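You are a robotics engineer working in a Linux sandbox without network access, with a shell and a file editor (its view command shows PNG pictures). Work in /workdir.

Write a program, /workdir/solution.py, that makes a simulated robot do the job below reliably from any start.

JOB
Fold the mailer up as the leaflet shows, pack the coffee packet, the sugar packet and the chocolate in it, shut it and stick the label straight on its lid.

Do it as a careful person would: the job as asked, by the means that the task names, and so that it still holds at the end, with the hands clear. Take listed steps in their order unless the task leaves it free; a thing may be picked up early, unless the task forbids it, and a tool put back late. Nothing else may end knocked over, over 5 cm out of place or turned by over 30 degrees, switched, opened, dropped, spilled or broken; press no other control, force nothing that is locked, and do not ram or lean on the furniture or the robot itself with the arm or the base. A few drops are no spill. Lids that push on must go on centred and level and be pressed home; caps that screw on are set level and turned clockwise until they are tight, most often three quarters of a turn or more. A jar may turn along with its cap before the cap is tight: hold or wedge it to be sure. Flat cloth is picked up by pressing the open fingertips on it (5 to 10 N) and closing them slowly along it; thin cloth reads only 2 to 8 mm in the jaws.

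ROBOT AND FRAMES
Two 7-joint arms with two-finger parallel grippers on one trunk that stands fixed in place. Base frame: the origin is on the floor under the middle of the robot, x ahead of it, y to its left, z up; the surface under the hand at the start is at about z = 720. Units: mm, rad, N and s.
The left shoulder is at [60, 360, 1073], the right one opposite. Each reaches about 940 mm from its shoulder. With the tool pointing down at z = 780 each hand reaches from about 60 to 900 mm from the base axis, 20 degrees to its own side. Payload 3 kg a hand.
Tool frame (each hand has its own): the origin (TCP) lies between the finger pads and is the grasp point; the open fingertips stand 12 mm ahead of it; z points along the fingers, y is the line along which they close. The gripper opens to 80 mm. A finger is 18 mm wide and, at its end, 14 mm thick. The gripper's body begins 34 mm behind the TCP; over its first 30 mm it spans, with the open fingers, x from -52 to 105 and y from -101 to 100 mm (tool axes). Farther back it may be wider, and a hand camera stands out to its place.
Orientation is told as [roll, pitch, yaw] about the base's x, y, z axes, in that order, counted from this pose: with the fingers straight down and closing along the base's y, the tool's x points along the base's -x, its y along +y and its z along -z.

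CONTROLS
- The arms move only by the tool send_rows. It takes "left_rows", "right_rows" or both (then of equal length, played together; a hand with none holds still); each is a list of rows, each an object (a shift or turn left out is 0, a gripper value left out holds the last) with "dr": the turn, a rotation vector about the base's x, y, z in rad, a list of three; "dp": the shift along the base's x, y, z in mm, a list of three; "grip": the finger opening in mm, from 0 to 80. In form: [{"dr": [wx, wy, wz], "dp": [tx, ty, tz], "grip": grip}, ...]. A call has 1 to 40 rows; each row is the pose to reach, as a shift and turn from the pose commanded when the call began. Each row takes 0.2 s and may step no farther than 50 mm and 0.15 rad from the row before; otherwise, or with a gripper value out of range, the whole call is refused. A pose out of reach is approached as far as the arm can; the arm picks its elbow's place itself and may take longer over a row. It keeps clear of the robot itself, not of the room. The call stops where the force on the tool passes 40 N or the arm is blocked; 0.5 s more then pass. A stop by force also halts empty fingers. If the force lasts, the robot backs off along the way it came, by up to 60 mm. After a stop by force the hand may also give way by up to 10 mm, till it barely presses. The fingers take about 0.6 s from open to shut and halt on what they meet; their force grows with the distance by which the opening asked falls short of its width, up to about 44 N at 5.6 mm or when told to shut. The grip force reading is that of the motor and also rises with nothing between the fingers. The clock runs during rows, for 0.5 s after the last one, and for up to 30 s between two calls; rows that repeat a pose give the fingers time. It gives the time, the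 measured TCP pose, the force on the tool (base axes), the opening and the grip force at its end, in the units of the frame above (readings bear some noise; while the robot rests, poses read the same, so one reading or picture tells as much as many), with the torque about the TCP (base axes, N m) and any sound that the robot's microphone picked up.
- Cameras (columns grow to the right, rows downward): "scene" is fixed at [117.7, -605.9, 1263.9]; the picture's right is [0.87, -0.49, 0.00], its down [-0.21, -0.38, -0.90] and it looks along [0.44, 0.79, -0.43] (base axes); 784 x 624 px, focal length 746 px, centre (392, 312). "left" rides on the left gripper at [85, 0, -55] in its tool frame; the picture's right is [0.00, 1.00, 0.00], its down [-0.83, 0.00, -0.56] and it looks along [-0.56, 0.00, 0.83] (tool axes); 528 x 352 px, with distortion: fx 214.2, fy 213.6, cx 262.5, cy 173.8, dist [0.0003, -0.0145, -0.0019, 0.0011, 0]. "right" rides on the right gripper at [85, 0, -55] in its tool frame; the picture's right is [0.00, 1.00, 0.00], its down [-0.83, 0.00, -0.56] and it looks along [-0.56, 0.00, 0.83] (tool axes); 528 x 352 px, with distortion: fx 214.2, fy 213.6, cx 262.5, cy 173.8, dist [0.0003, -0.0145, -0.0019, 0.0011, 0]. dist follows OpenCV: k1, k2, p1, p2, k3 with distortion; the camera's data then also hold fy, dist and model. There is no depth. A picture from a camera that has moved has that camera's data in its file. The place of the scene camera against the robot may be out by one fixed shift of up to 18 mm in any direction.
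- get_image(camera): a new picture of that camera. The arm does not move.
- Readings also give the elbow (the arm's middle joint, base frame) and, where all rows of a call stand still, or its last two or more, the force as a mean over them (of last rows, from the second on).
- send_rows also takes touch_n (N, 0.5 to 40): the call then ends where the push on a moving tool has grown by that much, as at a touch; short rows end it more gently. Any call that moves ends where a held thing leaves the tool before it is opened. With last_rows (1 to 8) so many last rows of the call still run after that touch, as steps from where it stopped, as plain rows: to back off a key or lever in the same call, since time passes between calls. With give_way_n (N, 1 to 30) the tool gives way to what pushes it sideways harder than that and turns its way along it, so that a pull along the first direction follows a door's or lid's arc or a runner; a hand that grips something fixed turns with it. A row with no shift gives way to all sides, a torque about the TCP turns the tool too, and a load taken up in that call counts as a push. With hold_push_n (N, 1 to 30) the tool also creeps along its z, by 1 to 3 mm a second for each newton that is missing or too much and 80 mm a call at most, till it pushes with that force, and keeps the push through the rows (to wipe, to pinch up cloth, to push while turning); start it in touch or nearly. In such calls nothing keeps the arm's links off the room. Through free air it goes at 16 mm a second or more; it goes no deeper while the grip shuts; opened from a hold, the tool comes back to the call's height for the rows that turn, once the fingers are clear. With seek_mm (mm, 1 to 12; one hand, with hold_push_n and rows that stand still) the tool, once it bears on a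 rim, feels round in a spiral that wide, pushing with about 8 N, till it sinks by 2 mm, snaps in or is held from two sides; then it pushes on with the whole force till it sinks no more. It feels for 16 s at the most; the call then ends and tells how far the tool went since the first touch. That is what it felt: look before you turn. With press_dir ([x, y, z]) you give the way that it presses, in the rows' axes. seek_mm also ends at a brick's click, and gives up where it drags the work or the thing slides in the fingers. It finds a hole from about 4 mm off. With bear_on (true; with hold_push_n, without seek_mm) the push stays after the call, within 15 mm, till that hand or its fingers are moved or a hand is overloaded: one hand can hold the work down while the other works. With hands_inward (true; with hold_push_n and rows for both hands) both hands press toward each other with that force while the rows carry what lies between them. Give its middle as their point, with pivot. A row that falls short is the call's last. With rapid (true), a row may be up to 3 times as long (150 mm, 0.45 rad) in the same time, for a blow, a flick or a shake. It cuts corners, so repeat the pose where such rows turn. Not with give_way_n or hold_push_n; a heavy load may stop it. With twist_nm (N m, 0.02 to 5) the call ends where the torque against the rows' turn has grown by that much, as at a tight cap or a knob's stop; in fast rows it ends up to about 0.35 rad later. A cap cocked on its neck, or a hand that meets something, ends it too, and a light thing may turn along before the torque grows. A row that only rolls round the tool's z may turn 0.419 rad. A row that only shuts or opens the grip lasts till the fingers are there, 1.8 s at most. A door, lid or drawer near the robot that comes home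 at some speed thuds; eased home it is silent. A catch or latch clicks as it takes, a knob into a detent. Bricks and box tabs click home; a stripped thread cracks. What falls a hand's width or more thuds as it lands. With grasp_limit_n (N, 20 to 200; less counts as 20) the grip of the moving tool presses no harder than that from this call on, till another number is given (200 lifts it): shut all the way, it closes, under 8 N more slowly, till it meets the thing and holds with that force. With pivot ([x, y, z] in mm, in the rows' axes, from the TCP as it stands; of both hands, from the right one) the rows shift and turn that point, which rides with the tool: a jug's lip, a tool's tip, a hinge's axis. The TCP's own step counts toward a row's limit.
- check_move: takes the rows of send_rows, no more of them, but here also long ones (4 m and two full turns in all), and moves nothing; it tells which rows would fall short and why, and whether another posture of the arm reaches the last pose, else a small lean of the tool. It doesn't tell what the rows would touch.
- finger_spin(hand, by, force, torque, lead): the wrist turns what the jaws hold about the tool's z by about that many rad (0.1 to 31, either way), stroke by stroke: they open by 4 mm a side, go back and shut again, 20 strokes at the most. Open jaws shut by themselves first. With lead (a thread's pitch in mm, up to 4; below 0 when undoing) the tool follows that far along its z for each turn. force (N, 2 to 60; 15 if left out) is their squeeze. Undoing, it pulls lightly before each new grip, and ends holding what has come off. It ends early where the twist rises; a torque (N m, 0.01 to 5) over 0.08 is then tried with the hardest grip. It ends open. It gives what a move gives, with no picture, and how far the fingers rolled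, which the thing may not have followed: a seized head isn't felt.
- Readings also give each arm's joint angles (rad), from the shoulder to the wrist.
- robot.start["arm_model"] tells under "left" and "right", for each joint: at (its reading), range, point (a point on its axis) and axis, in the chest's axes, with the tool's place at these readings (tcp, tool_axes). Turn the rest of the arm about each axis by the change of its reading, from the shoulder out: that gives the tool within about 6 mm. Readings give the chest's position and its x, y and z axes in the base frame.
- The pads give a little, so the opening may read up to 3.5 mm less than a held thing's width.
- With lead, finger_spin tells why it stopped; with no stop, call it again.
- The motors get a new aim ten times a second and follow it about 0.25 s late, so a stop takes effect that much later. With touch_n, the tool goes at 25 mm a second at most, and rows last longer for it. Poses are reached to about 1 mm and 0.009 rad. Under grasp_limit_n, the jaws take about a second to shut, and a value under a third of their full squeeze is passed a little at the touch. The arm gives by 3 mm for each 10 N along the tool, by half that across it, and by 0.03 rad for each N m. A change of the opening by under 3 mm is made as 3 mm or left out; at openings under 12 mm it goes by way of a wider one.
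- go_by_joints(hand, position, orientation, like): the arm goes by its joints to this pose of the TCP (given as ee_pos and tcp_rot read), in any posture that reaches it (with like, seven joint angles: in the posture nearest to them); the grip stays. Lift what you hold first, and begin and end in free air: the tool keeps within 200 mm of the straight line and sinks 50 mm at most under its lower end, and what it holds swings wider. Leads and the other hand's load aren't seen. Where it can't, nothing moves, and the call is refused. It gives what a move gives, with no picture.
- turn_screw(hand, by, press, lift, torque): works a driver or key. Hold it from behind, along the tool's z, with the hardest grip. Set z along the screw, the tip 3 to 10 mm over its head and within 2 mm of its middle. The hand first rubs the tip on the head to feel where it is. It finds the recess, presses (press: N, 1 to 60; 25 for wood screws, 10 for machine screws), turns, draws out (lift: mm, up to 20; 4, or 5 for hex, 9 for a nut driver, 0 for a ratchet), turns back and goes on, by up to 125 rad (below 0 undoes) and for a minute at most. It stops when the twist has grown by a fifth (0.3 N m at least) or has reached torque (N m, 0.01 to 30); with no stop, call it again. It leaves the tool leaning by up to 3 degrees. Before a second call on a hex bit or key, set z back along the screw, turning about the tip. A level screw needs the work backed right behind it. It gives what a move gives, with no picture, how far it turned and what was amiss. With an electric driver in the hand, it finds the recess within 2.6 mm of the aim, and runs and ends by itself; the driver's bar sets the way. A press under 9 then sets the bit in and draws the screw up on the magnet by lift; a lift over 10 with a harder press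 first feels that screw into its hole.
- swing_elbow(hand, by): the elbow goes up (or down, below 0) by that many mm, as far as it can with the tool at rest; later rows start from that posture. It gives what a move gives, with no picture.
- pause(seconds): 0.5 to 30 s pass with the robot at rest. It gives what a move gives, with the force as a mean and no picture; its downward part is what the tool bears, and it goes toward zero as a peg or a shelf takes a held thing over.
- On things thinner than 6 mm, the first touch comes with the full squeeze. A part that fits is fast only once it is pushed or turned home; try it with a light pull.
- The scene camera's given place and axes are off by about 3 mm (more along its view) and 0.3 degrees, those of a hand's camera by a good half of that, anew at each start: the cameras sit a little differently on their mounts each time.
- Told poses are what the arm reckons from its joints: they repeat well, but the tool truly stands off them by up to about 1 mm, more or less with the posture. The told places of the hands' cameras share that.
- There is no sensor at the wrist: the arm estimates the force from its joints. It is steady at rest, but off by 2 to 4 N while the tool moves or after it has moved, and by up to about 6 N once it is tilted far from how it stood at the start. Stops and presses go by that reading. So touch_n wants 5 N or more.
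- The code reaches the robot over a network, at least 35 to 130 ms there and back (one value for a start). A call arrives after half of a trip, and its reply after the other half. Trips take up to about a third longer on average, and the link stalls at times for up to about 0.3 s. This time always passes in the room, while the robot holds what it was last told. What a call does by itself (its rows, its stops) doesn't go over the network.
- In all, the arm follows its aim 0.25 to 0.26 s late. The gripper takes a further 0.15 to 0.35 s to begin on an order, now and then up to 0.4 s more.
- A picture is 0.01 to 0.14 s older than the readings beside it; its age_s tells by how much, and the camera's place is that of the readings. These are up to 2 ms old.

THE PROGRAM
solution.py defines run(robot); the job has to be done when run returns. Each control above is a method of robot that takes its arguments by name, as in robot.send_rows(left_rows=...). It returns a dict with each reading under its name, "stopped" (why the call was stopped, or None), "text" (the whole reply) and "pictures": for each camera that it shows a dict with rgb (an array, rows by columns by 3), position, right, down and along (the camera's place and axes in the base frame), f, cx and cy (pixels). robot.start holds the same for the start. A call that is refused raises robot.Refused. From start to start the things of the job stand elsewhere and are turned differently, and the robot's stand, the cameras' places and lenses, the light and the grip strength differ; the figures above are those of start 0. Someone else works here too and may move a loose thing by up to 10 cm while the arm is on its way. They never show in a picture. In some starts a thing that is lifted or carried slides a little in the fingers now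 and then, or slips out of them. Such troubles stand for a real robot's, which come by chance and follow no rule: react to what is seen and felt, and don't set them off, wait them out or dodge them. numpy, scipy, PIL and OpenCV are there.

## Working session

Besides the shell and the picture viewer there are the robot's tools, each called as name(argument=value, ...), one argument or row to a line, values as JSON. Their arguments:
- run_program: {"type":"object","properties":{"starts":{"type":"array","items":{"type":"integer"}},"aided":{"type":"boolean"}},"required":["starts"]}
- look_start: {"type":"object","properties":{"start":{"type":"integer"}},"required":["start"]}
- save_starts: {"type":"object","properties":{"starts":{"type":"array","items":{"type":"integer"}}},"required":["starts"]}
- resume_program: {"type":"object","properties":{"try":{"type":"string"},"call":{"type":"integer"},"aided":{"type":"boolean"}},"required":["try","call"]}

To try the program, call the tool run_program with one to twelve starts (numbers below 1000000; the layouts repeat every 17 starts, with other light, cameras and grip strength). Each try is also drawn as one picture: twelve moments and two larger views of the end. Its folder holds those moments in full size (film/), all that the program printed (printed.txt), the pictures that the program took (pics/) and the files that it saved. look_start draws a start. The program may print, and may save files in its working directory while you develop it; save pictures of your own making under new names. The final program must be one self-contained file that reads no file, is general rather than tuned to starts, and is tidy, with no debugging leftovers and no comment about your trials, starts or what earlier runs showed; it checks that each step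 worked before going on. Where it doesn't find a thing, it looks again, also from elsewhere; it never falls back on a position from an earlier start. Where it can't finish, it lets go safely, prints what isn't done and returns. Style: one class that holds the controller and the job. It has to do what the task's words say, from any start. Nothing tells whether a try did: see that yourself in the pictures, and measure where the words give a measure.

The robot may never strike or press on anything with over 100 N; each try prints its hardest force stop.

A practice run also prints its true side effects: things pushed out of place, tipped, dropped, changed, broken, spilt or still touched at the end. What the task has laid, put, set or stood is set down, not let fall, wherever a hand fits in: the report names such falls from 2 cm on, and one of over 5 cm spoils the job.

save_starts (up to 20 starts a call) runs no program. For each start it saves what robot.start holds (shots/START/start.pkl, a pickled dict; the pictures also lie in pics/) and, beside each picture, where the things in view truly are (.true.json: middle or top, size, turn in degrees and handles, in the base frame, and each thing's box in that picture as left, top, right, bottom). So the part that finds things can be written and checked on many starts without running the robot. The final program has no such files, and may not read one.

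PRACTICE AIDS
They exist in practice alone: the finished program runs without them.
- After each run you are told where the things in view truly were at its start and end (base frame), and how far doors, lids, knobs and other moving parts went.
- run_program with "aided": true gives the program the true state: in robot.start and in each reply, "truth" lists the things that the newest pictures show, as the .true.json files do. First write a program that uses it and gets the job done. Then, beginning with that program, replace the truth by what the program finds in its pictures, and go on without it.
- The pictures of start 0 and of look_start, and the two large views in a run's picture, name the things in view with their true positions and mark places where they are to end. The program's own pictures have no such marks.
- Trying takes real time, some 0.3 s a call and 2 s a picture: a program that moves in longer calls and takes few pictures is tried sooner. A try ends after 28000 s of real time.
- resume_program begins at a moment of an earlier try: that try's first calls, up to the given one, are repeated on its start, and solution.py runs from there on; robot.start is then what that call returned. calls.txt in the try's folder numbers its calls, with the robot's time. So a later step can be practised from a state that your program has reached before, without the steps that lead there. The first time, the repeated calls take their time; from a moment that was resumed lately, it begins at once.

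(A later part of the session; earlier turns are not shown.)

run_program(
  starts=[38,43,50,35,45,46,47,37,39,41,44,48],
  aided=true,
)

```text
start 38: the program ran to its end; ended at 799 s after 387 calls; force stops 0; side effects: none; picture: runs/110_start38/film.png
truly, at the start (base frame, mm): mailer middle [374.0, -87.0, 721.0], turned -97.0 degrees; coffee packet middle [441.0, 300.0, 738.0], turned -96.0 degrees; mailer inside top [377.0, -87.0, 723.0], turned -97.0 degrees; sugar packet middle [528.0, 286.0, 737.0], turned -101.0 degrees; chocolate middle [615.0, 272.0, 736.0], turned -97.0 degrees; label middle [495.0, -445.0, 795.0], turned -94.0 degrees; mailer right lid wing middle [567.0, -236.0, 721.0], turned to 0.0 degrees (shut 90.0, open 0.0); mailer lid middle [581.0, -112.0, 721.0], turned to 0.0 degrees (shut 90.0, open 0.0); mailer right back ear middle [460.0, -235.0, 721.0], turned to 0.0 degrees (shut 90.0, open 0.0); mailer tuck flap middle [681.0, -124.0, 721.0], turned to -0.0 degrees (shut 90.0, open 0.0); label feeder middle [521.0, -447.0, 757.0], turned -94.0 degrees; mailer back wall middle [478.0, -99.0, 721.0], turned to -0.0 degrees (shut 90.0, open 0.0); order board middle [535.0, 285.0, 735.0], turned -99.0 degrees; mailer right outer wall middle [356.0, -230.0, 721.0], turned to 0.0 degrees (shut 90.0, open 0.0); mailer right wall top middle [351.0, -270.0, 721.0], turned to 0.0 degrees (shut 90.0, open 0.0); mailer left lid wing middle [598.0, 11.0, 721.0], turned to 0.0 degrees (shut 90.0, open 0.0)
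truly, at the end (base frame, mm): mailer middle [404.0, -60.0, 721.0], turned -88.0 degrees; coffee packet middle [441.0, 300.0, 738.0], turned -96.0 degrees; mailer inside top [408.0, -60.0, 723.0], turned -88.0 degrees; sugar packet middle [528.0, 286.0, 737.0], turned -101.0 degrees; chocolate middle [615.0, 272.0, 736.0], turned -97.0 degrees; label middle [495.0, -445.0, 795.0], turned -94.0 degrees; mailer left lid wing middle [495.0, 57.0, 862.0], turned to -52.7 degrees (shut 90.0, open 0.0); mailer right lid wing middle [504.0, -170.0, 862.0], turned to -51.8 degrees (shut 90.0, open 0.0); mailer left inner wall middle [398.0, 97.0, 820.0], turned to 1.2 degrees (shut 90.0, open 0.0); mailer tuck flap middle [480.0, -57.0, 962.0], turned to 0.4 degrees (shut 90.0, open 0.0); mailer left wall top middle [398.0, 95.0, 781.0], turned to 35.9 degrees (shut 90.0, open 0.0); mailer right wall top middle [409.0, -165.0, 795.0], turned to 80.7 degrees (shut 90.0, open 0.0); mailer lid middle [477.0, -57.0, 862.0], turned to -0.1 degrees (shut 90.0, open 0.0); mailer right outer wall middle [409.0, -169.0, 758.0], turned to 89.7 degrees (shut 90.0, open 0.0); mailer left outer wall middle [399.0, 72.0, 750.0], turned to 49.9 degrees (shut 90.0, open 0.0); mailer right inner wall middle [409.0, -162.0, 760.0], turned to 98.6 degrees (shut 90.0, open 0.0)
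truly, parts that move: mailer right lid wing turns from 90 (shut) to 0 (open) degrees: 0 at the start, -95.2 to 0 on the way, -51.8 at the end; mailer lid turns from 90 (shut) to 0 (open) degrees: 0 at the start, -1 to 9.3 on the way, -0.1 at the end; mailer right back ear turns from 90 (shut) to 0 (open) degrees: 0 at the start, -48.7 to 151.1 on the way, 89.6 at the end; mailer tuck flap turns from 90 (shut) to 0 (open) degrees: -0 at the start, -0 to 0.4 on the way, 0.4 at the end; mailer back wall turns from 90 (shut) to 0 (open) degrees: -0 at the start, -1.2 to 153.2 on the way, 88.4 at the end; mailer right outer wall turns from 90 (shut) to 0 (open) degrees: 0 at the start, -0.1 to 90.3 on the way, 89.7 at the end; mailer right wall top turns from 90 (shut) to 0 (open) degrees: 0 at the start, -0.1 to 80.7 on the way, 80.7 at the end; mailer left lid wing turns from 90 (shut) to 0 (open) degrees: 0 at the start, -95.3 to 15.3 on the way, -52.7 at the end
   RESUME c317 stopped in row 3 (right hand): the held thing left the tool; the comma
   SHORT left   row 20 (row 20: the arm would meet the other arm; short by 3.0 mm and 0.105 rad) straddle_side_wall:1279
  TROUBLE c365 a pose is out of reach [('roll_side_wall', 1297), ('straddle_side_wall', 1279)]
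   SHORT left   row 5 (row 5: joint 5, 6 at its end (1 is at the shoulder); short by 12.0 mm and 0.035 rad) back_off:858
   SHORT left   row 2 (row 2: joint 5, 6 at its end (1 is at the shoulder); short by 12.0 mm and 0.14 rad) back_off:860
FAIL #4 a pose is out of reach [('fold_side_walls', 1319), ('attempt', 1662), ('attempt', 872), ('back_off', 860)]
   SHORT left   row 1 (row 1: joint 5, 6 at its end (1 is at the shoulder); short by 6.0 mm and 0.017 rad) back_off:854
   SHORT left   row 1 (row 1: joint 5, 6 at its end (1 is at the shoulder); short by 10.0 mm and 0.035 rad) back_off:858

start 43: the program ran to its end; ended at 1602 s after 828 calls; force stops 5, the hardest at 58 N; side effects: none; picture: runs/110_start43/film.png
truly, at the start (base frame, mm): mailer middle [429.0, -23.0, 721.0], turned -80.0 degrees; coffee packet middle [645.0, 465.0, 738.0], turned -177.0 degrees; mailer inside top [433.0, -22.0, 723.0], turned -80.0 degrees; sugar packet middle [644.0, 377.0, 737.0], turned 178.0 degrees; chocolate middle [644.0, 289.0, 736.0], turned -178.0 degrees; label middle [591.0, -372.0, 795.0], turned -94.0 degrees; mailer front wall middle [326.0, -41.0, 721.0], turned to 0.0 degrees (shut 90.0, open 0.0); mailer left inner wall middle [390.0, 198.0, 721.0], turned to 0.0 degrees (shut 90.0, open 0.0); mailer right outer wall middle [455.0, -166.0, 721.0], turned to 0.0 degrees (shut 90.0, open 0.0); mailer back wall middle [533.0, -5.0, 721.0], turned to -0.0 degrees (shut 90.0, open 0.0); order board middle [644.0, 370.0, 735.0], turned 180.0 degrees; mailer right front ear middle [351.0, -175.0, 721.0], turned to -0.0 degrees (shut 90.0, open 0.0); mailer left wall top middle [397.0, 159.0, 721.0], turned to 0.0 degrees (shut 90.0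, open 0.0); mailer right wall top middle [462.0, -205.0, 721.0], turned to 0.0 degrees (shut 90.0, open 0.0); mailer left outer wall middle [404.0, 120.0, 721.0], turned to 0.0 degrees (shut 90.0, open 0.0); mailer right back ear middle [556.0, -139.0, 721.0], turned to 0.0 degrees (shut 90.0, open 0.0)
truly, at the end (base frame, mm): mailer middle [458.0, 0.0, 721.0], turned -90.0 degrees; label middle [461.0, -18.0, 794.0], turned -90.0 degrees; mailer right wall top middle [458.0, -106.0, 795.0], turned to 79.7 degrees (shut 90.0, open 0.0); mailer left wall top middle [458.0, 105.0, 795.0], turned to 80.5 degrees (shut 90.0, open 0.0); mailer left lid wing middle [459.0, 97.0, 765.0], turned to 89.2 degrees (shut 90.0, open 0.0); mailer right outer wall middle [458.0, -109.0, 758.0], turned to 89.7 degrees (shut 90.0, open 0.0); mailer left outer wall middle [458.0, 108.0, 758.0], turned to 89.7 degrees (shut 90.0, open 0.0); mailer right inner wall middle [458.0, -102.0, 760.0], turned to 99.6 degrees (shut 90.0, open 0.0); mailer left inner wall middle [458.0, 101.0, 760.0], turned to 98.8 degrees (shut 90.0, open 0.0); mailer lid middle [459.0, 0.0, 792.0], turned to 91.5 degrees (shut 90.0, open 0.0); mailer front wall middle [388.0, 0.0, 758.0], turned to 89.3 degrees (shut 90.0, open 0.0); mailer tuck flap middle [392.0, 0.0, 757.0], turned to 88.1 degrees (shut 90.0, open 0.0); mailer back wall middle [527.0, -1.0, 758.0], turned to 90.5 degrees (shut 90.0, open 0.0); label feeder middle [617.0, -374.0, 757.0], turned -94.0 degrees; order board middle [644.0, 370.0, 735.0], turned 180.0 degrees
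truly, parts that move: mailer front wall turns from 90 (shut) to 0 (open) degrees: 0 at the start, -5.7 to 90.5 on the way, 89.3 at the end; mailer left inner wall turns from 90 (shut) to 0 (open) degrees: 0 at the start, 0 to 107.2 on the way, 98.8 at the end; mailer right outer wall turns from 90 (shut) to 0 (open) degrees: 0 at the start, 0 to 90.3 on the way, 89.7 at the end; mailer back wall turns from 90 (shut) to 0 (open) degrees: -0 at the start, -1.5 to 151.7 on the way, 90.5 at the end; mailer right front ear turns from 90 (shut) to 0 (open) degrees: -0 at the start, -0 to 145.7 on the way, 89.6 at the end; mailer left wall top turns from 90 (shut) to 0 (open) degrees: 0 at the start, 0 to 99.4 on the way, 80.5 at the end; mailer right wall top turns from 90 (shut) to 0 (open) degrees: 0 at the start, -0.1 to 79.8 on the way, 79.7 at the end; mailer left outer wall turns from 90 (shut) to 0 (open) degrees: 0 at the start, -0.2 to 90.3 on the way, 89.7 at the end
  TROUBLE c63 the wing lies badly on the fingers [('start_back_crease', 1126)]
  CHECK c83 lid_is_raised ()
  TROUBLE c148 stopped in row 7 (right hand): the force on the tool passed its limit at 40 N (the readings are from after the [('start_back_crease', 1120), ('get_under_wing', 1099), ('drag', 1004)]
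  CHECK c170 lid_is_raised ()
 back_wall_stan c359 [421 -25 -80] e[-1.6  1.4  0. ] q0.84 back=92 RBE=2(-23)
 blank_is_tippe c365 [445 -20 -80] e[-0.8  2.2 -0.2] q0.79 base=77(72) back=81(72) lift=4(10)
   RESUME c528 stopped in row 31 (right hand): the held thing left the tool; the comm
   RESUME c530 stopped in row 3 (right hand): the held thing left the tool; the comma
 side_wall_is_l c603 [469  30 -88] e[-0.2  6.7  0.6] q0.77 back=92(89) LOW=94 LIW=109
   heard: thud pick_up:1360
  TROUBLE c663 stopped in row 3 (left hand): the held thing left the tool; the commanded pose is now the measured one [('put_in_box', 1364), ('pick_up', 1360)]
  CHECK c672 is_packed ('chocolate',)
 lay_label c773 [455   5 -91] e[-2.9  5.  -0.6] q0.87 
   SHORT right  row 3 (row 3: the arm would meet the other arm; short by 12.0 mm and 0.07 rad) lay_label:1497
  TROUBLE c789 a pose is out of reach [('lay_label', 1497)]
DONE

start 50: the program ran to its end; ended at 1126 s after 589 calls; force stops 0; side effects: none; picture: runs/110_start50/film.png
truly, at the start (base frame, mm): mailer middle [402.0, 37.0, 721.0], turned -101.0 degrees; coffee packet middle [453.0, 449.0, 738.0], turned -84.0 degrees; mailer inside top [406.0, 36.0, 723.0], turned -101.0 degrees; sugar packet middle [541.0, 454.0, 737.0], turned -89.0 degrees; chocolate middle [629.0, 459.0, 736.0], turned -85.0 degrees; label middle [546.0, -284.0, 795.0], turned -83.0 degrees; order board middle [548.0, 455.0, 735.0], turned -87.0 degrees; mailer left inner wall middle [446.0, 257.0, 721.0], turned to 0.0 degrees (shut 90.0, open 0.0); mailer left wall top middle [438.0, 218.0, 721.0], turned to 0.0 degrees (shut 90.0, open 0.0); mailer lid middle [607.0, -4.0, 721.0], turned to 0.0 degrees (shut 90.0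, open 0.0); mailer left outer wall middle [430.0, 179.0, 721.0], turned to 0.0 degrees (shut 90.0, open 0.0); mailer tuck flap middle [706.0, -24.0, 721.0], turned to -0.0 degrees (shut 90.0, open 0.0); mailer left lid wing middle [633.0, 118.0, 721.0], turned to 0.0 degrees (shut 90.0, open 0.0); mailer leaflet middle [880.0, 81.0, 853.0], turned -89.0 degrees; mailer left front ear middle [327.0, 191.0, 721.0], turned to -0.0 degrees (shut 90.0, open 0.0); mailer back wall middle [506.0, 16.0, 721.0], turned to -0.0 degrees (shut 90.0, open 0.0)
truly, at the end (base frame, mm): mailer middle [457.0, -1.0, 721.0], turned -90.0 degrees; label middle [459.0, -19.0, 794.0], turned -91.0 degrees; mailer right wall top middle [456.0, -106.0, 795.0], turned to 80.8 degrees (shut 90.0, open 0.0); mailer left wall top middle [457.0, 104.0, 795.0], turned to 80.2 degrees (shut 90.0, open 0.0); mailer right lid wing middle [457.0, -98.0, 764.0], turned to 89.2 degrees (shut 90.0, open 0.0); mailer right outer wall middle [456.0, -109.0, 758.0], turned to 89.7 degrees (shut 90.0, open 0.0); mailer left lid wing middle [458.0, 96.0, 765.0], turned to 89.2 degrees (shut 90.0, open 0.0); mailer left outer wall middle [457.0, 108.0, 758.0], turned to 89.7 degrees (shut 90.0, open 0.0); mailer right inner wall middle [456.0, -102.0, 760.0], turned to 98.6 degrees (shut 90.0, open 0.0); mailer left inner wall middle [457.0, 101.0, 760.0], turned to 99.2 degrees (shut 90.0, open 0.0); label feeder middle [572.0, -281.0, 757.0], turned -83.0 degrees; mailer lid middle [458.0, -1.0, 792.0], turned to 91.5 degrees (shut 90.0, open 0.0); mailer front wall middle [387.0, -1.0, 758.0], turned to 89.3 degrees (shut 90.0, open 0.0); mailer back wall middle [526.0, -1.0, 758.0], turned to 90.5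 degrees (shut 90.0, open 0.0); order board middle [548.0, 455.0, 735.0], turned -87.0 degrees; corn mill crank middle [460.0, -629.0, 905.0], turned to -0.0 degrees (shut 0.0, open 360.0)
truly, parts that move: mailer left inner wall turns from 90 (shut) to 0 (open) degrees: 0 at the start, 0 to 110.1 on the way, 99.2 at the end; mailer left wall top turns from 90 (shut) to 0 (open) degrees: 0 at the start, 0 to 98.9 on the way, 80.2 at the end; mailer lid turns from 90 (shut) to 0 (open) degrees: 0 at the start, -4.9 to 91.5 on the way, 91.5 at the end; mailer left outer wall turns from 90 (shut) to 0 (open) degrees: 0 at the start, 0 to 90.3 on the way, 89.7 at the end; mailer tuck flap turns from 90 (shut) to 0 (open) degrees: -0 at the start, -1.4 to 111.4 on the way, 88.1 at the end; mailer left lid wing turns from 90 (shut) to 0 (open) degrees: 0 at the start, -97 to 143.1 on the way, 89.2 at the end; mailer left front ear turns from 90 (shut) to 0 (open) degrees: -0 at the start, -0 to 145.4 on the way, 89.6 at the end; mailer back wall turns from 90 (shut) to 0 (open) degrees: -0 at the start, -1.3 to 149.9 on the way, 90.5 at the end
   RESUME c314 stopped in row 3 (right hand): the held thing left the tool; the comma
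   SHORT right  row 3 (row 3: the arm would meet the other arm; short by 9.0 mm and 0.052 rad) lay_label:1497
  TROUBLE c550 a pose is out of reach [('lay_label', 1497)]
DONE

start 35: the program ran to its end; ended at 1389 s after 713 calls; force stops 2, the hardest at 40 N; side effects: none; picture: runs/110_start35/film.png
truly, at the start (base frame, mm): mailer middle [502.0, -48.0, 721.0], turned -85.0 degrees; coffee packet middle [771.0, 347.0, 738.0], turned 82.0 degrees; mailer inside top [506.0, -48.0, 723.0], turned -85.0 degrees; sugar packet middle [685.0, 363.0, 737.0], turned 77.0 degrees; chocolate middle [599.0, 380.0, 736.0], turned 81.0 degrees; label middle [669.0, -373.0, 795.0], turned -108.0 degrees; mailer right outer wall middle [514.0, -193.0, 721.0], turned to 0.0 degrees (shut 90.0, open 0.0); mailer back wall middle [607.0, -40.0, 721.0], turned to -0.0 degrees (shut 90.0, open 0.0); mailer right back ear middle [617.0, -176.0, 721.0], turned to 0.0 degrees (shut 90.0, open 0.0); mailer right wall top middle [517.0, -233.0, 721.0], turned to 0.0 degrees (shut 90.0, open 0.0); mailer front wall middle [397.0, -57.0, 721.0], turned to 0.0 degrees (shut 90.0, open 0.0); mailer right front ear middle [409.0, -193.0, 721.0], turned to -0.0 degrees (shut 90.0, open 0.0); mailer right inner wall middle [520.0, -272.0, 721.0], turned to 0.0 degrees (shut 90.0, open 0.0); mailer lid middle [711.0, -31.0, 721.0], turned to 0.0 degrees (shut 90.0, open 0.0); mailer left outer wall middle [490.0, 96.0, 721.0], turned to 0.0 degrees (shut 90.0, open 0.0); mailer right lid wing middle [722.0, -156.0, 721.0], turned to 0.0 degrees (shut 90.0, open 0.0)
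truly, at the end (base frame, mm): label middle [459.0, -20.0, 794.0], turned -90.0 degrees; mailer right wall top middle [457.0, -108.0, 795.0], turned to 80.8 degrees (shut 90.0, open 0.0); mailer left wall top middle [457.0, 103.0, 795.0], turned to 80.3 degrees (shut 90.0, open 0.0); mailer right lid wing middle [458.0, -100.0, 764.0], turned to 89.2 degrees (shut 90.0, open 0.0); mailer right outer wall middle [457.0, -111.0, 758.0], turned to 89.7 degrees (shut 90.0, open 0.0); mailer right inner wall middle [457.0, -104.0, 760.0], turned to 98.6 degrees (shut 90.0, open 0.0); mailer left outer wall middle [456.0, 106.0, 758.0], turned to 89.7 degrees (shut 90.0, open 0.0); mailer left inner wall middle [457.0, 99.0, 760.0], turned to 99.1 degrees (shut 90.0, open 0.0); mailer lid middle [458.0, -3.0, 792.0], turned to 91.5 degrees (shut 90.0, open 0.0); mailer front wall middle [388.0, -3.0, 758.0], turned to 89.4 degrees (shut 90.0, open 0.0); mailer back wall middle [526.0, -2.0, 758.0], turned to 90.5 degrees (shut 90.0, open 0.0); label feeder middle [694.0, -381.0, 757.0], turned -108.0 degrees; order board middle [678.0, 365.0, 735.0], turned 79.0 degrees
truly, parts that move: mailer right outer wall turns from 90 (shut) to 0 (open) degrees: 0 at the start, 0 to 90.3 on the way, 89.7 at the end; mailer back wall turns from 90 (shut) to 0 (open) degrees: -0 at the start, -1.3 to 151.2 on the way, 90.5 at the end; mailer right back ear turns from 90 (shut) to 0 (open) degrees: 0 at the start, -41.1 to 153.8 on the way, 89.6 at the end; mailer right wall top turns from 90 (shut) to 0 (open) degrees: 0 at the start, -0.3 to 99.6 on the way, 80.8 at the end; mailer front wall turns from 90 (shut) to 0 (open) degrees: 0 at the start, -5.4 to 90.5 on the way, 89.4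 at the end; mailer right front ear turns from 90 (shut) to 0 (open) degrees: -0 at the start, -0 to 144.5 on the way, 89.6 at the end; mailer right inner wall turns from 90 (shut) to 0 (open) degrees: 0 at the start, -0.3 to 106.5 on the way, 98.6 at the end; mailer lid turns from 90 (shut) to 0 (open) degrees: 0 at the start, -5.1 to 91.5 on the way, 91.5 at the end
  TROUBLE c61 stopped in row 13 (right hand): the force on the tool passed its limit at 40 N (the readings are from after th [('start_back_crease', 1120), ('get_under_wing', 1113)]
  CHECK c84 lid_is_raised ()
  TROUBLE c127 stopped in row 13 (right hand): the force on the tool passed its limit at 40 N (the readings are from after th [('start_back_crease', 1120), ('get_under_wing', 1113)]
  CHECK c149 lid_is_raised ()
   RESUME c432 stopped in row 3 (right hand): the held thing left the tool; the comma
   SHORT right  row 3 (row 3: the arm would meet the other arm; short by 11.0 mm and 0.052 rad) lay_label:1497
  TROUBLE c674 a pose is out of reach [('lay_label', 1497)]
DONE

start 45: the program ran to its end; ended at 1322 s after 648 calls; force stops 1, the hardest at 40 N; side effects: none; picture: runs/110_start45/film.png
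truly, at the start (base frame, mm): mailer middle [468.0, 56.0, 721.0], turned -100.0 degrees; coffee packet middle [670.0, 275.0, 738.0], turned -5.0 degrees; mailer inside top [472.0, 56.0, 723.0], turned -100.0 degrees; sugar packet middle [682.0, 362.0, 737.0], turned -10.0 degrees; chocolate middle [693.0, 449.0, 736.0], turned -6.0 degrees; label middle [662.0, -340.0, 795.0], turned -117.0 degrees; mailer left inner wall middle [507.0, 277.0, 721.0], turned to 0.0 degrees (shut 90.0, open 0.0); mailer right outer wall middle [443.0, -86.0, 721.0], turned to 0.0 degrees (shut 90.0, open 0.0); order board middle [682.0, 369.0, 735.0], turned -8.0 degrees; mailer left wall top middle [501.0, 238.0, 721.0], turned to 0.0 degrees (shut 90.0, open 0.0); mailer right back ear middle [547.0, -96.0, 721.0], turned to 0.0 degrees (shut 90.0, open 0.0); mailer right wall top middle [436.0, -126.0, 721.0], turned to 0.0 degrees (shut 90.0, open 0.0); mailer right inner wall middle [429.0, -164.0, 721.0], turned to 0.0 degrees (shut 90.0, open 0.0); mailer back wall middle [572.0, 38.0, 721.0], turned to -0.0 degrees (shut 90.0, open 0.0); mailer left outer wall middle [494.0, 199.0, 721.0], turned to 0.0 degrees (shut 90.0, open 0.0); mailer right front ear middle [342.0, -60.0, 721.0], turned to -0.0 degrees (shut 90.0, open 0.0)
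truly, at the end (base frame, mm): label middle [462.0, -18.0, 794.0], turned -90.0 degrees; mailer left wall top middle [457.0, 104.0, 795.0], turned to 80.1 degrees (shut 90.0, open 0.0); mailer right wall top middle [460.0, -106.0, 795.0], turned to 81.3 degrees (shut 90.0, open 0.0); mailer left lid wing middle [458.0, 96.0, 765.0], turned to 89.2 degrees (shut 90.0, open 0.0); mailer right lid wing middle [461.0, -98.0, 764.0], turned to 89.2 degrees (shut 90.0, open 0.0); mailer left outer wall middle [457.0, 108.0, 758.0], turned to 89.7 degrees (shut 90.0, open 0.0); mailer right outer wall middle [460.0, -109.0, 758.0], turned to 89.7 degrees (shut 90.0, open 0.0); mailer left inner wall middle [457.0, 100.0, 760.0], turned to 99.2 degrees (shut 90.0, open 0.0); mailer right inner wall middle [460.0, -102.0, 760.0], turned to 98.1 degrees (shut 90.0, open 0.0); mailer lid middle [460.0, -1.0, 792.0], turned to 91.4 degrees (shut 90.0, open 0.0); mailer front wall middle [389.0, -2.0, 758.0], turned to 89.3 degrees (shut 90.0, open 0.0); mailer back wall middle [527.0, 0.0, 758.0], turned to 90.6 degrees (shut 90.0, open 0.0); label feeder middle [686.0, -351.0, 757.0], turned -117.0 degrees; order board middle [682.0, 369.0, 735.0], turned -8.0 degrees
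truly, parts that move: mailer left inner wall turns from 90 (shut) to 0 (open) degrees: 0 at the start, -0.1 to 109.4 on the way, 99.2 at the end; mailer right outer wall turns from 90 (shut) to 0 (open) degrees: 0 at the start, 0 to 90.3 on the way, 89.7 at the end; mailer left wall top turns from 90 (shut) to 0 (open) degrees: 0 at the start, 0 to 99.3 on the way, 80.1 at the end; mailer right back ear turns from 90 (shut) to 0 (open) degrees: 0 at the start, -48.9 to 153.1 on the way, 89.6 at the end; mailer right wall top turns from 90 (shut) to 0 (open) degrees: 0 at the start, -0.4 to 99.6 on the way, 81.3 at the end; mailer right inner wall turns from 90 (shut) to 0 (open) degrees: 0 at the start, -0.3 to 104.5 on the way, 98.1 at the end; mailer back wall turns from 90 (shut) to 0 (open) degrees: -0 at the start, -1.2 to 153.2 on the way, 90.6 at the end; mailer left outer wall turns from 90 (shut) to 0 (open) degrees: 0 at the start, 0 to 90.3 on the way, 89.7 at the end
  TROUBLE c63 stopped in row 13 (right hand): the force on the tool passed its limit at 40 N (the readings are from after th [('start_back_crease', 1120), ('get_under_wing', 1113)]
  CHECK c86 lid_is_raised ()
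   RESUME c373 stopped in row 3 (right hand): the held thing left the tool; the comma
   SHORT right  row 3 (row 3: the arm would meet the other arm; short by 11.0 mm and 0.07 rad) lay_label:1497
  TROUBLE c609 a pose is out of reach [('lay_label', 1497)]
DONE

start 46: the program ran to its end; ended at 1127 s after 588 calls; force stops 0; side effects: none; picture: runs/110_start46/film.png
truly, at the start (base frame, mm): mailer middle [410.0, 99.0, 721.0], turned -85.0 degrees; coffee packet middle [500.0, 544.0, 738.0], turned -99.0 degrees; mailer inside top [414.0, 99.0, 723.0], turned -85.0 degrees; sugar packet middle [586.0, 526.0, 737.0], turned -104.0 degrees; chocolate middle [672.0, 509.0, 736.0], turned -100.0 degrees; label middle [606.0, -206.0, 795.0], turned -65.0 degrees; mailer right lid wing middle [631.0, -5.0, 721.0], turned to 0.0 degrees (shut 90.0, open 0.0); mailer lid middle [618.0, 119.0, 721.0], turned to -0.0 degrees (shut 90.0, open 0.0); mailer right back ear middle [526.0, -27.0, 721.0], turned to 0.0 degrees (shut 90.0, open 0.0); mailer tuck flap middle [718.0, 128.0, 721.0], turned to -0.0 degrees (shut 90.0, open 0.0); mailer left inner wall middle [389.0, 322.0, 721.0], turned to 0.0 degrees (shut 90.0, open 0.0); label feeder middle [630.0, -195.0, 757.0], turned -65.0 degrees; mailer left wall top middle [392.0, 283.0, 721.0], turned to 0.0 degrees (shut 90.0, open 0.0); mailer back wall middle [515.0, 109.0, 721.0], turned to -0.0 degrees (shut 90.0, open 0.0); mailer left outer wall middle [396.0, 243.0, 721.0], turned to 0.0 degrees (shut 90.0, open 0.0); mailer left front ear middle [293.0, 225.0, 721.0], turned to -0.0 degrees (shut 90.0, open 0.0)
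truly, at the end (base frame, mm): mailer middle [460.0, 2.0, 721.0], turned -89.0 degrees; label middle [464.0, -18.0, 794.0], turned -92.0 degrees; mailer left wall top middle [459.0, 107.0, 795.0], turned to 80.1 degrees (shut 90.0, open 0.0); mailer right wall top middle [461.0, -103.0, 795.0], turned to 81.1 degrees (shut 90.0, open 0.0); mailer left lid wing middle [460.0, 100.0, 765.0], turned to 89.2 degrees (shut 90.0, open 0.0); mailer left outer wall middle [459.0, 111.0, 758.0], turned to 89.7 degrees (shut 90.0, open 0.0); mailer right lid wing middle [462.0, -95.0, 764.0], turned to 89.2 degrees (shut 90.0, open 0.0); mailer left inner wall middle [459.0, 104.0, 760.0], turned to 99.3 degrees (shut 90.0, open 0.0); mailer right outer wall middle [461.0, -106.0, 758.0], turned to 89.7 degrees (shut 90.0, open 0.0); mailer right inner wall middle [461.0, -99.0, 760.0], turned to 98.2 degrees (shut 90.0, open 0.0); mailer lid middle [461.0, 2.0, 792.0], turned to 91.3 degrees (shut 90.0, open 0.0); label feeder middle [630.0, -195.0, 757.0], turned -65.0 degrees; mailer front wall middle [391.0, 2.0, 758.0], turned to 89.4 degrees (shut 90.0, open 0.0); mailer back wall middle [529.0, 3.0, 758.0], turned to 90.6 degrees (shut 90.0, open 0.0); corn mill crank middle [510.0, -579.0, 905.0], turned to -0.0 degrees (shut 0.0, open 360.0); order board middle [593.0, 525.0, 735.0], turned -102.0 degrees
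truly, parts that move: mailer right lid wing turns from 90 (shut) to 0 (open) degrees: 0 at the start, -95.3 to 143.7 on the way, 89.2 at the end; mailer lid turns from 90 (shut) to 0 (open) degrees: -0 at the start, -5.2 to 91.3 on the way, 91.3 at the end; mailer right back ear turns from 90 (shut) to 0 (open) degrees: 0 at the start, -37.2 to 150.9 on the way, 89.6 at the end; mailer tuck flap turns from 90 (shut) to 0 (open) degrees: -0 at the start, -3.3 to 111.2 on the way, 88.8 at the end; mailer left inner wall turns from 90 (shut) to 0 (open) degrees: 0 at the start, -0.2 to 107.4 on the way, 99.3 at the end; mailer left wall top turns from 90 (shut) to 0 (open) degrees: 0 at the start, -0.3 to 98.5 on the way, 80.1 at the end; mailer back wall turns from 90 (shut) to 0 (open) degrees: -0 at the start, -1.3 to 150.2 on the way, 90.6 at the end; mailer left outer wall turns from 90 (shut) to 0 (open) degrees: 0 at the start, 0 to 90.3 on the way, 89.7 at the end
   SHORT right  row 5 (row 5: joint 5, 6 at its end (1 is at the shoulder); short by 9.0 mm and 0.017 rad) lay_label:1484
  TROUBLE c520 a pose is out of reach [('lay_label', 1484)]
   SHORT right  row 1 (row 1: joint 5, 6 at its end (1 is at the shoulder); short by 9.0 mm and 0.0 rad) back_off:854
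   SHORT right  row 1 (row 1: joint 5, 6 at its end (1 is at the shoulder); short by 7.0 mm and 0.122 rad) back_off:858
  CHECK c533 label_on_lid ()
   SHORT right  row 3 (row 3: the arm would meet the other arm; short by 9.0 mm and 0.052 rad) lay_label:1497
  TROUBLE c553 a pose is out of reach [('lay_label', 1497)]
DONE

start 47: the program ran to its end; ended at 1216 s after 636 calls; force stops 0; side effects: none; picture: runs/110_start47/film.png
truly, at the start (base frame, mm): mailer middle [437.0, 31.0, 721.0], turned -98.0 degrees; coffee packet middle [730.0, 400.0, 738.0], turned 61.0 degrees; mailer inside top [441.0, 30.0, 723.0], turned -98.0 degrees; sugar packet middle [656.0, 447.0, 737.0], turned 56.0 degrees; chocolate middle [582.0, 494.0, 736.0], turned 60.0 degrees; label middle [584.0, -307.0, 795.0], turned -103.0 degrees; order board middle [650.0, 451.0, 735.0], turned 58.0 degrees; mailer right back ear middle [522.0, -118.0, 721.0], turned to 0.0 degrees (shut 90.0, open 0.0); mailer right outer wall middle [418.0, -113.0, 721.0], turned to 0.0 degrees (shut 90.0, open 0.0); mailer left inner wall middle [466.0, 253.0, 721.0], turned to 0.0 degrees (shut 90.0, open 0.0); mailer back wall middle [541.0, 17.0, 721.0], turned to -0.0 degrees (shut 90.0, open 0.0); mailer right wall top middle [413.0, -152.0, 721.0], turned to 0.0 degrees (shut 90.0, open 0.0); mailer right inner wall middle [407.0, -191.0, 721.0], turned to 0.0 degrees (shut 90.0, open 0.0); mailer left wall top middle [461.0, 214.0, 721.0], turned to 0.0 degrees (shut 90.0, open 0.0); mailer right lid wing middle [629.0, -120.0, 721.0], turned to 0.0 degrees (shut 90.0, open 0.0); mailer right front ear middle [316.0, -91.0, 721.0], turned to -0.0 degrees (shut 90.0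, open 0.0)
truly, at the end (base frame, mm): mailer middle [464.0, 20.0, 721.0], turned -79.0 degrees; label middle [473.0, 3.0, 794.0], turned -79.0 degrees; mailer right wall top middle [485.0, -83.0, 795.0], turned to 80.2 degrees (shut 90.0, open 0.0); mailer left wall top middle [444.0, 123.0, 795.0], turned to 79.7 degrees (shut 90.0, open 0.0); mailer right front ear middle [448.0, -91.0, 757.0], turned to 89.6 degrees (shut 90.0, open 0.0); mailer right lid wing middle [484.0, -75.0, 764.0], turned to 89.2 degrees (shut 90.0, open 0.0); mailer left lid wing middle [446.0, 116.0, 765.0], turned to 89.2 degrees (shut 90.0, open 0.0); mailer right outer wall middle [486.0, -87.0, 758.0], turned to 89.7 degrees (shut 90.0, open 0.0); mailer left outer wall middle [443.0, 126.0, 758.0], turned to 89.7 degrees (shut 90.0, open 0.0); mailer right inner wall middle [484.0, -80.0, 760.0], turned to 99.1 degrees (shut 90.0, open 0.0); mailer left inner wall middle [444.0, 119.0, 760.0], turned to 99.7 degrees (shut 90.0, open 0.0); mailer lid middle [465.0, 20.0, 792.0], turned to 91.4 degrees (shut 90.0, open 0.0); label feeder middle [610.0, -312.0, 757.0], turned -103.0 degrees; mailer front wall middle [396.0, 6.0, 758.0], turned to 89.3 degrees (shut 90.0, open 0.0); mailer tuck flap middle [399.0, 7.0, 757.0], turned to 88.2 degrees (shut 90.0, open 0.0); mailer back wall middle [532.0, 33.0, 758.0], turned to 90.5 degrees (shut 90.0, open 0.0)
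truly, parts that move: mailer right back ear turns from 90 (shut) to 0 (open) degrees: 0 at the start, -34.1 to 151.8 on the way, 89.6 at the end; mailer right outer wall turns from 90 (shut) to 0 (open) degrees: 0 at the start, 0 to 90.4 on the way, 89.7 at the end; mailer left inner wall turns from 90 (shut) to 0 (open) degrees: 0 at the start, -0.2 to 112.5 on the way, 99.7 at the end; mailer back wall turns from 90 (shut) to 0 (open) degrees: -0 at the start, -1.4 to 149.5 on the way, 90.5 at the end; mailer right wall top turns from 90 (shut) to 0 (open) degrees: 0 at the start, -0.1 to 99.6 on the way, 80.2 at the end; mailer right inner wall turns from 90 (shut) to 0 (open) degrees: 0 at the start, -0.1 to 109.2 on the way, 99.1 at the end; mailer left wall top turns from 90 (shut) to 0 (open) degrees: 0 at the start, -0.1 to 99.3 on the way, 79.7 at the end; mailer right lid wing turns from 90 (shut) to 0 (open) degrees: 0 at the start, -98 to 144.6 on the way, 89.2 at the end
   RESUME c300 stopped in row 3 (right hand): the held thing left the tool; the comma
   heard: thud put_in_box:1370
  TROUBLE c400 stopped in row 4 (left hand): the held thing left the tool; the commanded pose is now the measured one [('put_in_box', 1370)]
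  CHECK c411 is_packed ('coffee packet',)
   SHORT right  row 18 (row 18: joint 1, 5 at its end (1 is at the shoulder); short by 9.0 mm and 0.157 rad) fold_tuck:1408
   SHORT right  row 1 (row 1: joint 1, 5 at its end (1 is at the shoulder); short by 5.0 mm and 0.07 rad) fold_tuck:1410
  TROUBLE c527 a pose is out of reach [('fold_tuck', 1410)]
 tuck_is_bent c535 [477  21 -81] e[-1.3  0.5  0. ] q0.73 tuck=45(60) lid=0
  CHECK c535 tuck_is_bent ()
   SHORT right  row 3 (row 3: the arm would meet the other arm; short by 5.0 mm and 0.035 rad) lay_label:1497
  TROUBLE c595 a pose is out of reach [('lay_label', 1497)]
DONE

start 37: the program ran to its end; ended at 1148 s after 594 calls; force stops 0; side effects: none; picture: runs/110_start37/film.png
truly, at the start (base frame, mm): mailer middle [484.0, 26.0, 721.0], turned -103.0 degrees; coffee packet middle [598.0, 493.0, 738.0], turned -110.0 degrees; mailer inside top [488.0, 25.0, 723.0], turned -103.0 degrees; sugar packet middle [679.0, 458.0, 737.0], turned -115.0 degrees; chocolate middle [760.0, 423.0, 736.0], turned -111.0 degrees; label middle [613.0, -309.0, 795.0], turned -116.0 degrees; mailer right outer wall middle [452.0, -115.0, 721.0], turned to 0.0 degrees (shut 90.0, open 0.0); mailer right back ear middle [555.0, -130.0, 721.0], turned to 0.0 degrees (shut 90.0, open 0.0); mailer right wall top middle [443.0, -154.0, 721.0], turned to 0.0 degrees (shut 90.0, open 0.0); mailer back wall middle [587.0, 2.0, 721.0], turned to -0.0 degrees (shut 90.0, open 0.0); mailer right front ear middle [352.0, -83.0, 721.0], turned to -0.0 degrees (shut 90.0, open 0.0); mailer front wall middle [382.0, 50.0, 721.0], turned to 0.0 degrees (shut 90.0, open 0.0); mailer right inner wall middle [434.0,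 -192.0, 721.0], turned to 0.0 degrees (shut 90.0, open 0.0); mailer left inner wall middle [535.0, 244.0, 721.0], turned to 0.0 degrees (shut 90.0, open 0.0); mailer right lid wing middle [661.0, -143.0, 721.0], turned to 0.0 degrees (shut 90.0, open 0.0); mailer lid middle [688.0, -21.0, 721.0], turned to 0.0 degrees (shut 90.0, open 0.0)
truly, at the end (base frame, mm): mailer middle [458.0, -2.0, 721.0], turned -90.0 degrees; label middle [467.0, -20.0, 794.0], turned -89.0 degrees; mailer left wall top middle [457.0, 103.0, 795.0], turned to 79.1 degrees (shut 90.0, open 0.0); mailer right wall top middle [458.0, -107.0, 795.0], turned to 80.7 degrees (shut 90.0, open 0.0); mailer left lid wing middle [458.0, 95.0, 765.0], turned to 89.2 degrees (shut 90.0, open 0.0); mailer left outer wall middle [457.0, 106.0, 758.0], turned to 89.7 degrees (shut 90.0, open 0.0); mailer right lid wing middle [459.0, -99.0, 764.0], turned to 89.2 degrees (shut 90.0, open 0.0); mailer left inner wall middle [457.0, 99.0, 760.0], turned to 100.2 degrees (shut 90.0, open 0.0); mailer right outer wall middle [458.0, -111.0, 758.0], turned to 89.7 degrees (shut 90.0, open 0.0); mailer right inner wall middle [458.0, -103.0, 760.0], turned to 98.7 degrees (shut 90.0, open 0.0); mailer lid middle [459.0, -2.0, 792.0], turned to 91.5 degrees (shut 90.0, open 0.0); label feeder middle [636.0, -320.0, 757.0], turned -116.0 degrees; mailer front wall middle [388.0, -2.0, 758.0], turned to 89.4 degrees (shut 90.0, open 0.0); mailer back wall middle [526.0, -2.0, 758.0], turned to 90.5 degrees (shut 90.0, open 0.0); corn mill crank middle [560.0, -629.0, 905.0], turned to -0.0 degrees (shut 0.0, open 360.0); order board middle [685.0, 455.0, 735.0], turned -113.0 degrees
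truly, parts that move: mailer right outer wall turns from 90 (shut) to 0 (open) degrees: 0 at the start, 0 to 90.3 on the way, 89.7 at the end; mailer right back ear turns from 90 (shut) to 0 (open) degrees: 0 at the start, -49.1 to 152.3 on the way, 89.6 at the end; mailer right wall top turns from 90 (shut) to 0 (open) degrees: 0 at the start, -0.2 to 99.5 on the way, 80.7 at the end; mailer back wall turns from 90 (shut) to 0 (open) degrees: -0 at the start, -1.2 to 153.3 on the way, 90.5 at the end; mailer right front ear turns from 90 (shut) to 0 (open) degrees: -0 at the start, -0 to 146.8 on the way, 89.6 at the end; mailer front wall turns from 90 (shut) to 0 (open) degrees: 0 at the start, -5.4 to 90.5 on the way, 89.4 at the end; mailer right inner wall turns from 90 (shut) to 0 (open) degrees: 0 at the start, -0.1 to 109.9 on the way, 98.7 at the end; mailer left inner wall turns from 90 (shut) to 0 (open) degrees: 0 at the start, -0.1 to 117.5 on the way, 100.2 at the end
   SHORT right  row 3 (row 3: the arm would meet the other arm; short by 11.0 mm and 0.07 rad) lay_label:1497
  TROUBLE c555 a pose is out of reach [('lay_label', 1497)]
DONE

start 39: the program ran to its end; ended at 1191 s after 618 calls; force stops 1, the hardest at 53 N; side effects: none; picture: runs/110_start39/film.png
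truly, at the start (base frame, mm): mailer middle [503.0, -68.0, 721.0], turned -60.0 degrees; coffee packet middle [572.0, 337.0, 738.0], turned -99.0 degrees; mailer inside top [506.0, -66.0, 723.0], turned -60.0 degrees; sugar packet middle [658.0, 319.0, 737.0], turned -104.0 degrees; chocolate middle [744.0, 301.0, 736.0], turned -100.0 degrees; label middle [669.0, -431.0, 795.0], turned -122.0 degrees; mailer left inner wall middle [389.0, 126.0, 721.0], turned to 0.0 degrees (shut 90.0, open 0.0); mailer right outer wall middle [576.0, -193.0, 721.0], turned to 0.0 degrees (shut 90.0, open 0.0); mailer right wall top middle [597.0, -227.0, 721.0], turned to 0.0 degrees (shut 90.0, open 0.0); mailer right front ear middle [482.0, -238.0, 721.0], turned to -0.0 degrees (shut 90.0, open 0.0); mailer right inner wall middle [617.0, -261.0, 721.0], turned to 0.0 degrees (shut 90.0, open 0.0); mailer left wall top middle [409.0, 92.0, 721.0], turned to 0.0 degrees (shut 90.0, open 0.0); mailer left back ear middle [523.0, 103.0, 721.0], turned to 0.0 degrees (shut 90.0, open 0.0); order board middle [665.0, 318.0, 735.0], turned -102.0 degrees; mailer left lid wing middle [621.0, 147.0, 721.0], turned to 0.0 degrees (shut 90.0, open 0.0); mailer left outer wall middle [429.0, 57.0, 721.0], turned to 0.0 degrees (shut 90.0, open 0.0)
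truly, at the end (base frame, mm): label middle [458.0, -15.0, 794.0], turned -89.0 degrees; mailer right wall top middle [458.0, -103.0, 795.0], turned to 81.2 degrees (shut 90.0, open 0.0); mailer left wall top middle [454.0, 107.0, 795.0], turned to 81.2 degrees (shut 90.0, open 0.0); mailer right lid wing middle [458.0, -95.0, 764.0], turned to 89.2 degrees (shut 90.0, open 0.0); mailer right outer wall middle [458.0, -107.0, 758.0], turned to 89.7 degrees (shut 90.0, open 0.0); mailer left lid wing middle [455.0, 99.0, 765.0], turned to 89.2 degrees (shut 90.0, open 0.0); mailer right inner wall middle [458.0, -99.0, 760.0], turned to 98.2 degrees (shut 90.0, open 0.0); mailer left outer wall middle [454.0, 110.0, 758.0], turned to 89.7 degrees (shut 90.0, open 0.0); mailer left inner wall middle [454.0, 103.0, 760.0], turned to 98.2 degrees (shut 90.0, open 0.0); mailer lid middle [457.0, 2.0, 792.0], turned to 91.1 degrees (shut 90.0, open 0.0); mailer front wall middle [387.0, 1.0, 758.0], turned to 89.3 degrees (shut 90.0, open 0.0); mailer back wall middle [525.0, 3.0, 758.0], turned to 90.8 degrees (shut 90.0, open 0.0); order board middle [665.0, 318.0, 735.0], turned -102.0 degrees; label feeder middle [691.0, -445.0, 757.0], turned -122.0 degrees
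truly, parts that move: mailer left inner wall turns from 90 (shut) to 0 (open) degrees: 0 at the start, 0 to 110.3 on the way, 98.2 at the end; mailer right outer wall turns from 90 (shut) to 0 (open) degrees: 0 at the start, 0 to 90.3 on the way, 89.7 at the end; mailer right wall top turns from 90 (shut) to 0 (open) degrees: 0 at the start, -0.3 to 99.4 on the way, 81.2 at the end; mailer right front ear turns from 90 (shut) to 0 (open) degrees: -0 at the start, -0 to 146.4 on the way, 89.6 at the end; mailer right inner wall turns from 90 (shut) to 0 (open) degrees: 0 at the start, -0.2 to 103.9 on the way, 98.2 at the end; mailer left wall top turns from 90 (shut) to 0 (open) degrees: 0 at the start, 0 to 99.5 on the way, 81.2 at the end; mailer left back ear turns from 90 (shut) to 0 (open) degrees: 0 at the start, -47.3 to 152.9 on the way, 89.6 at the end; mailer left lid wing turns from 90 (shut) to 0 (open) degrees: 0 at the start, -96.4 to 144.3 on the way, 89.2 at the end
   RESUME c91 stopped in row 19 (right hand): the force on the tool passed its limit
   SHORT left   row 2 (row 2: the arm is stretched; short by 11.0 mm and 0.0 rad) tow:1032
  TROUBLE c119 a pose is out of reach [('raise_back_wall', 1142), ('tow', 1032)]
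   SHORT left   row 1 (row 1: the arm is stretched; short by 10.0 mm and 0.0 rad) back_off:854
  CHECK c129 back_wall_stands ()
   RESUME c342 stopped in row 31 (right hand): the held thing left the tool; the comm
   RESUME c344 stopped in row 3 (right hand): the held thing left the tool; the comma
   SHORT right  row 3 (row 3: the arm would meet the other arm; short by 9.0 mm and 0.052 rad) lay_label:1497
  TROUBLE c579 a pose is out of reach [('lay_label', 1497)]
DONE

start 41: the program ran to its end; ended at 1308 s after 658 calls; force stops 1, the hardest at 40 N; side effects: none; picture: runs/110_start41/film.png
truly, at the start (base frame, mm): mailer middle [485.0, -36.0, 721.0], turned -91.0 degrees; coffee packet middle [521.0, 327.0, 738.0], turned -94.0 degrees; mailer inside top [489.0, -36.0, 723.0], turned -91.0 degrees; sugar packet middle [608.0, 315.0, 737.0], turned -99.0 degrees; chocolate middle [695.0, 304.0, 736.0], turned -95.0 degrees; label middle [667.0, -465.0, 795.0], turned -89.0 degrees; mailer right back ear middle [587.0, -175.0, 721.0], turned to 0.0 degrees (shut 90.0, open 0.0); order board middle [615.0, 315.0, 735.0], turned -97.0 degrees; mailer right lid wing middle [693.0, -166.0, 721.0], turned to 0.0 degrees (shut 90.0, open 0.0); mailer left inner wall middle [490.0, 188.0, 721.0], turned to 0.0 degrees (shut 90.0, open 0.0); mailer right wall top middle [481.0, -221.0, 721.0], turned to 0.0 degrees (shut 90.0, open 0.0); mailer right outer wall middle [482.0, -181.0, 721.0], turned to 0.0 degrees (shut 90.0, open 0.0); mailer right inner wall middle [480.0, -260.0, 721.0], turned to 0.0 degrees (shut 90.0, open 0.0); mailer left wall top middle [490.0, 149.0, 721.0], turned to 0.0 degrees (shut 90.0, open 0.0);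 mailer back wall middle [591.0, -38.0, 721.0], turned to -0.0 degrees (shut 90.0, open 0.0); mailer left outer wall middle [489.0, 109.0, 721.0], turned to 0.0 degrees (shut 90.0, open 0.0)
truly, at the end (base frame, mm): mailer middle [461.0, -1.0, 721.0], turned -89.0 degrees; label middle [463.0, -19.0, 795.0], turned -89.0 degrees; mailer right wall top middle [463.0, -106.0, 795.0], turned to 81.1 degrees (shut 90.0, open 0.0); mailer left wall top middle [459.0, 104.0, 794.0], turned to 93.0 degrees (shut 90.0, open 0.0); mailer right lid wing middle [463.0, -99.0, 764.0], turned to 89.2 degrees (shut 90.0, open 0.0); mailer left lid wing middle [460.0, 96.0, 765.0], turned to 89.2 degrees (shut 90.0, open 0.0); mailer right outer wall middle [463.0, -110.0, 758.0], turned to 89.7 degrees (shut 90.0, open 0.0); mailer left outer wall middle [459.0, 107.0, 758.0], turned to 89.6 degrees (shut 90.0, open 0.0); mailer right inner wall middle [463.0, -103.0, 760.0], turned to 98.3 degrees (shut 90.0, open 0.0); mailer left inner wall middle [459.0, 100.0, 758.0], turned to 86.5 degrees (shut 90.0, open 0.0); mailer lid middle [462.0, -1.0, 792.0], turned to 91.5 degrees (shut 90.0, open 0.0); mailer front wall middle [391.0, -3.0, 758.0], turned to 89.3 degrees (shut 90.0, open 0.0); mailer back wall middle [529.0, 0.0, 758.0], turned to 90.5 degrees (shut 90.0, open 0.0); order board middle [615.0, 315.0, 735.0], turned -97.0 degrees; label feeder middle [693.0, -465.0, 757.0], turned -89.0 degrees
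truly, parts that move: mailer right back ear turns from 90 (shut) to 0 (open) degrees: 0 at the start, -43 to 153.1 on the way, 89.6 at the end; mailer right lid wing turns from 90 (shut) to 0 (open) degrees: 0 at the start, -96 to 145.2 on the way, 89.2 at the end; mailer left inner wall turns from 90 (shut) to 0 (open) degrees: 0 at the start, -0.1 to 110.8 on the way, 86.5 at the end; mailer right wall top turns from 90 (shut) to 0 (open) degrees: 0 at the start, -0.1 to 81.1 on the way, 81.1 at the end; mailer right outer wall turns from 90 (shut) to 0 (open) degrees: 0 at the start, 0 to 90.3 on the way, 89.7 at the end; mailer right inner wall turns from 90 (shut) to 0 (open) degrees: 0 at the start, -0.1 to 105.9 on the way, 98.3 at the end; mailer left wall top turns from 90 (shut) to 0 (open) degrees: 0 at the start, 0 to 99.5 on the way, 93 at the end; mailer back wall turns from 90 (shut) to 0 (open) degrees: -0 at the start, -1.4 to 151.7 on the way, 90.5 at the end
  TROUBLE c61 stopped in row 13 (right hand): the force on the tool passed its limit at 40 N (the readings are from after th [('start_back_crease', 1120), ('get_under_wing', 1113)]
  CHECK c83 lid_is_raised ()
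   RESUME c436 stopped in row 3 (left hand): the held thing left the tool; the comman
   SHORT right  row 3 (row 3: the arm would meet the other arm; short by 9.0 mm and 0.052 rad) lay_label:1497
  TROUBLE c623 a pose is out of reach [('lay_label', 1497)]
DONE

start 44: the program ran to its end; ended at 1139 s after 595 calls; force stops 0; side effects: none; picture: runs/110_start44/film.png
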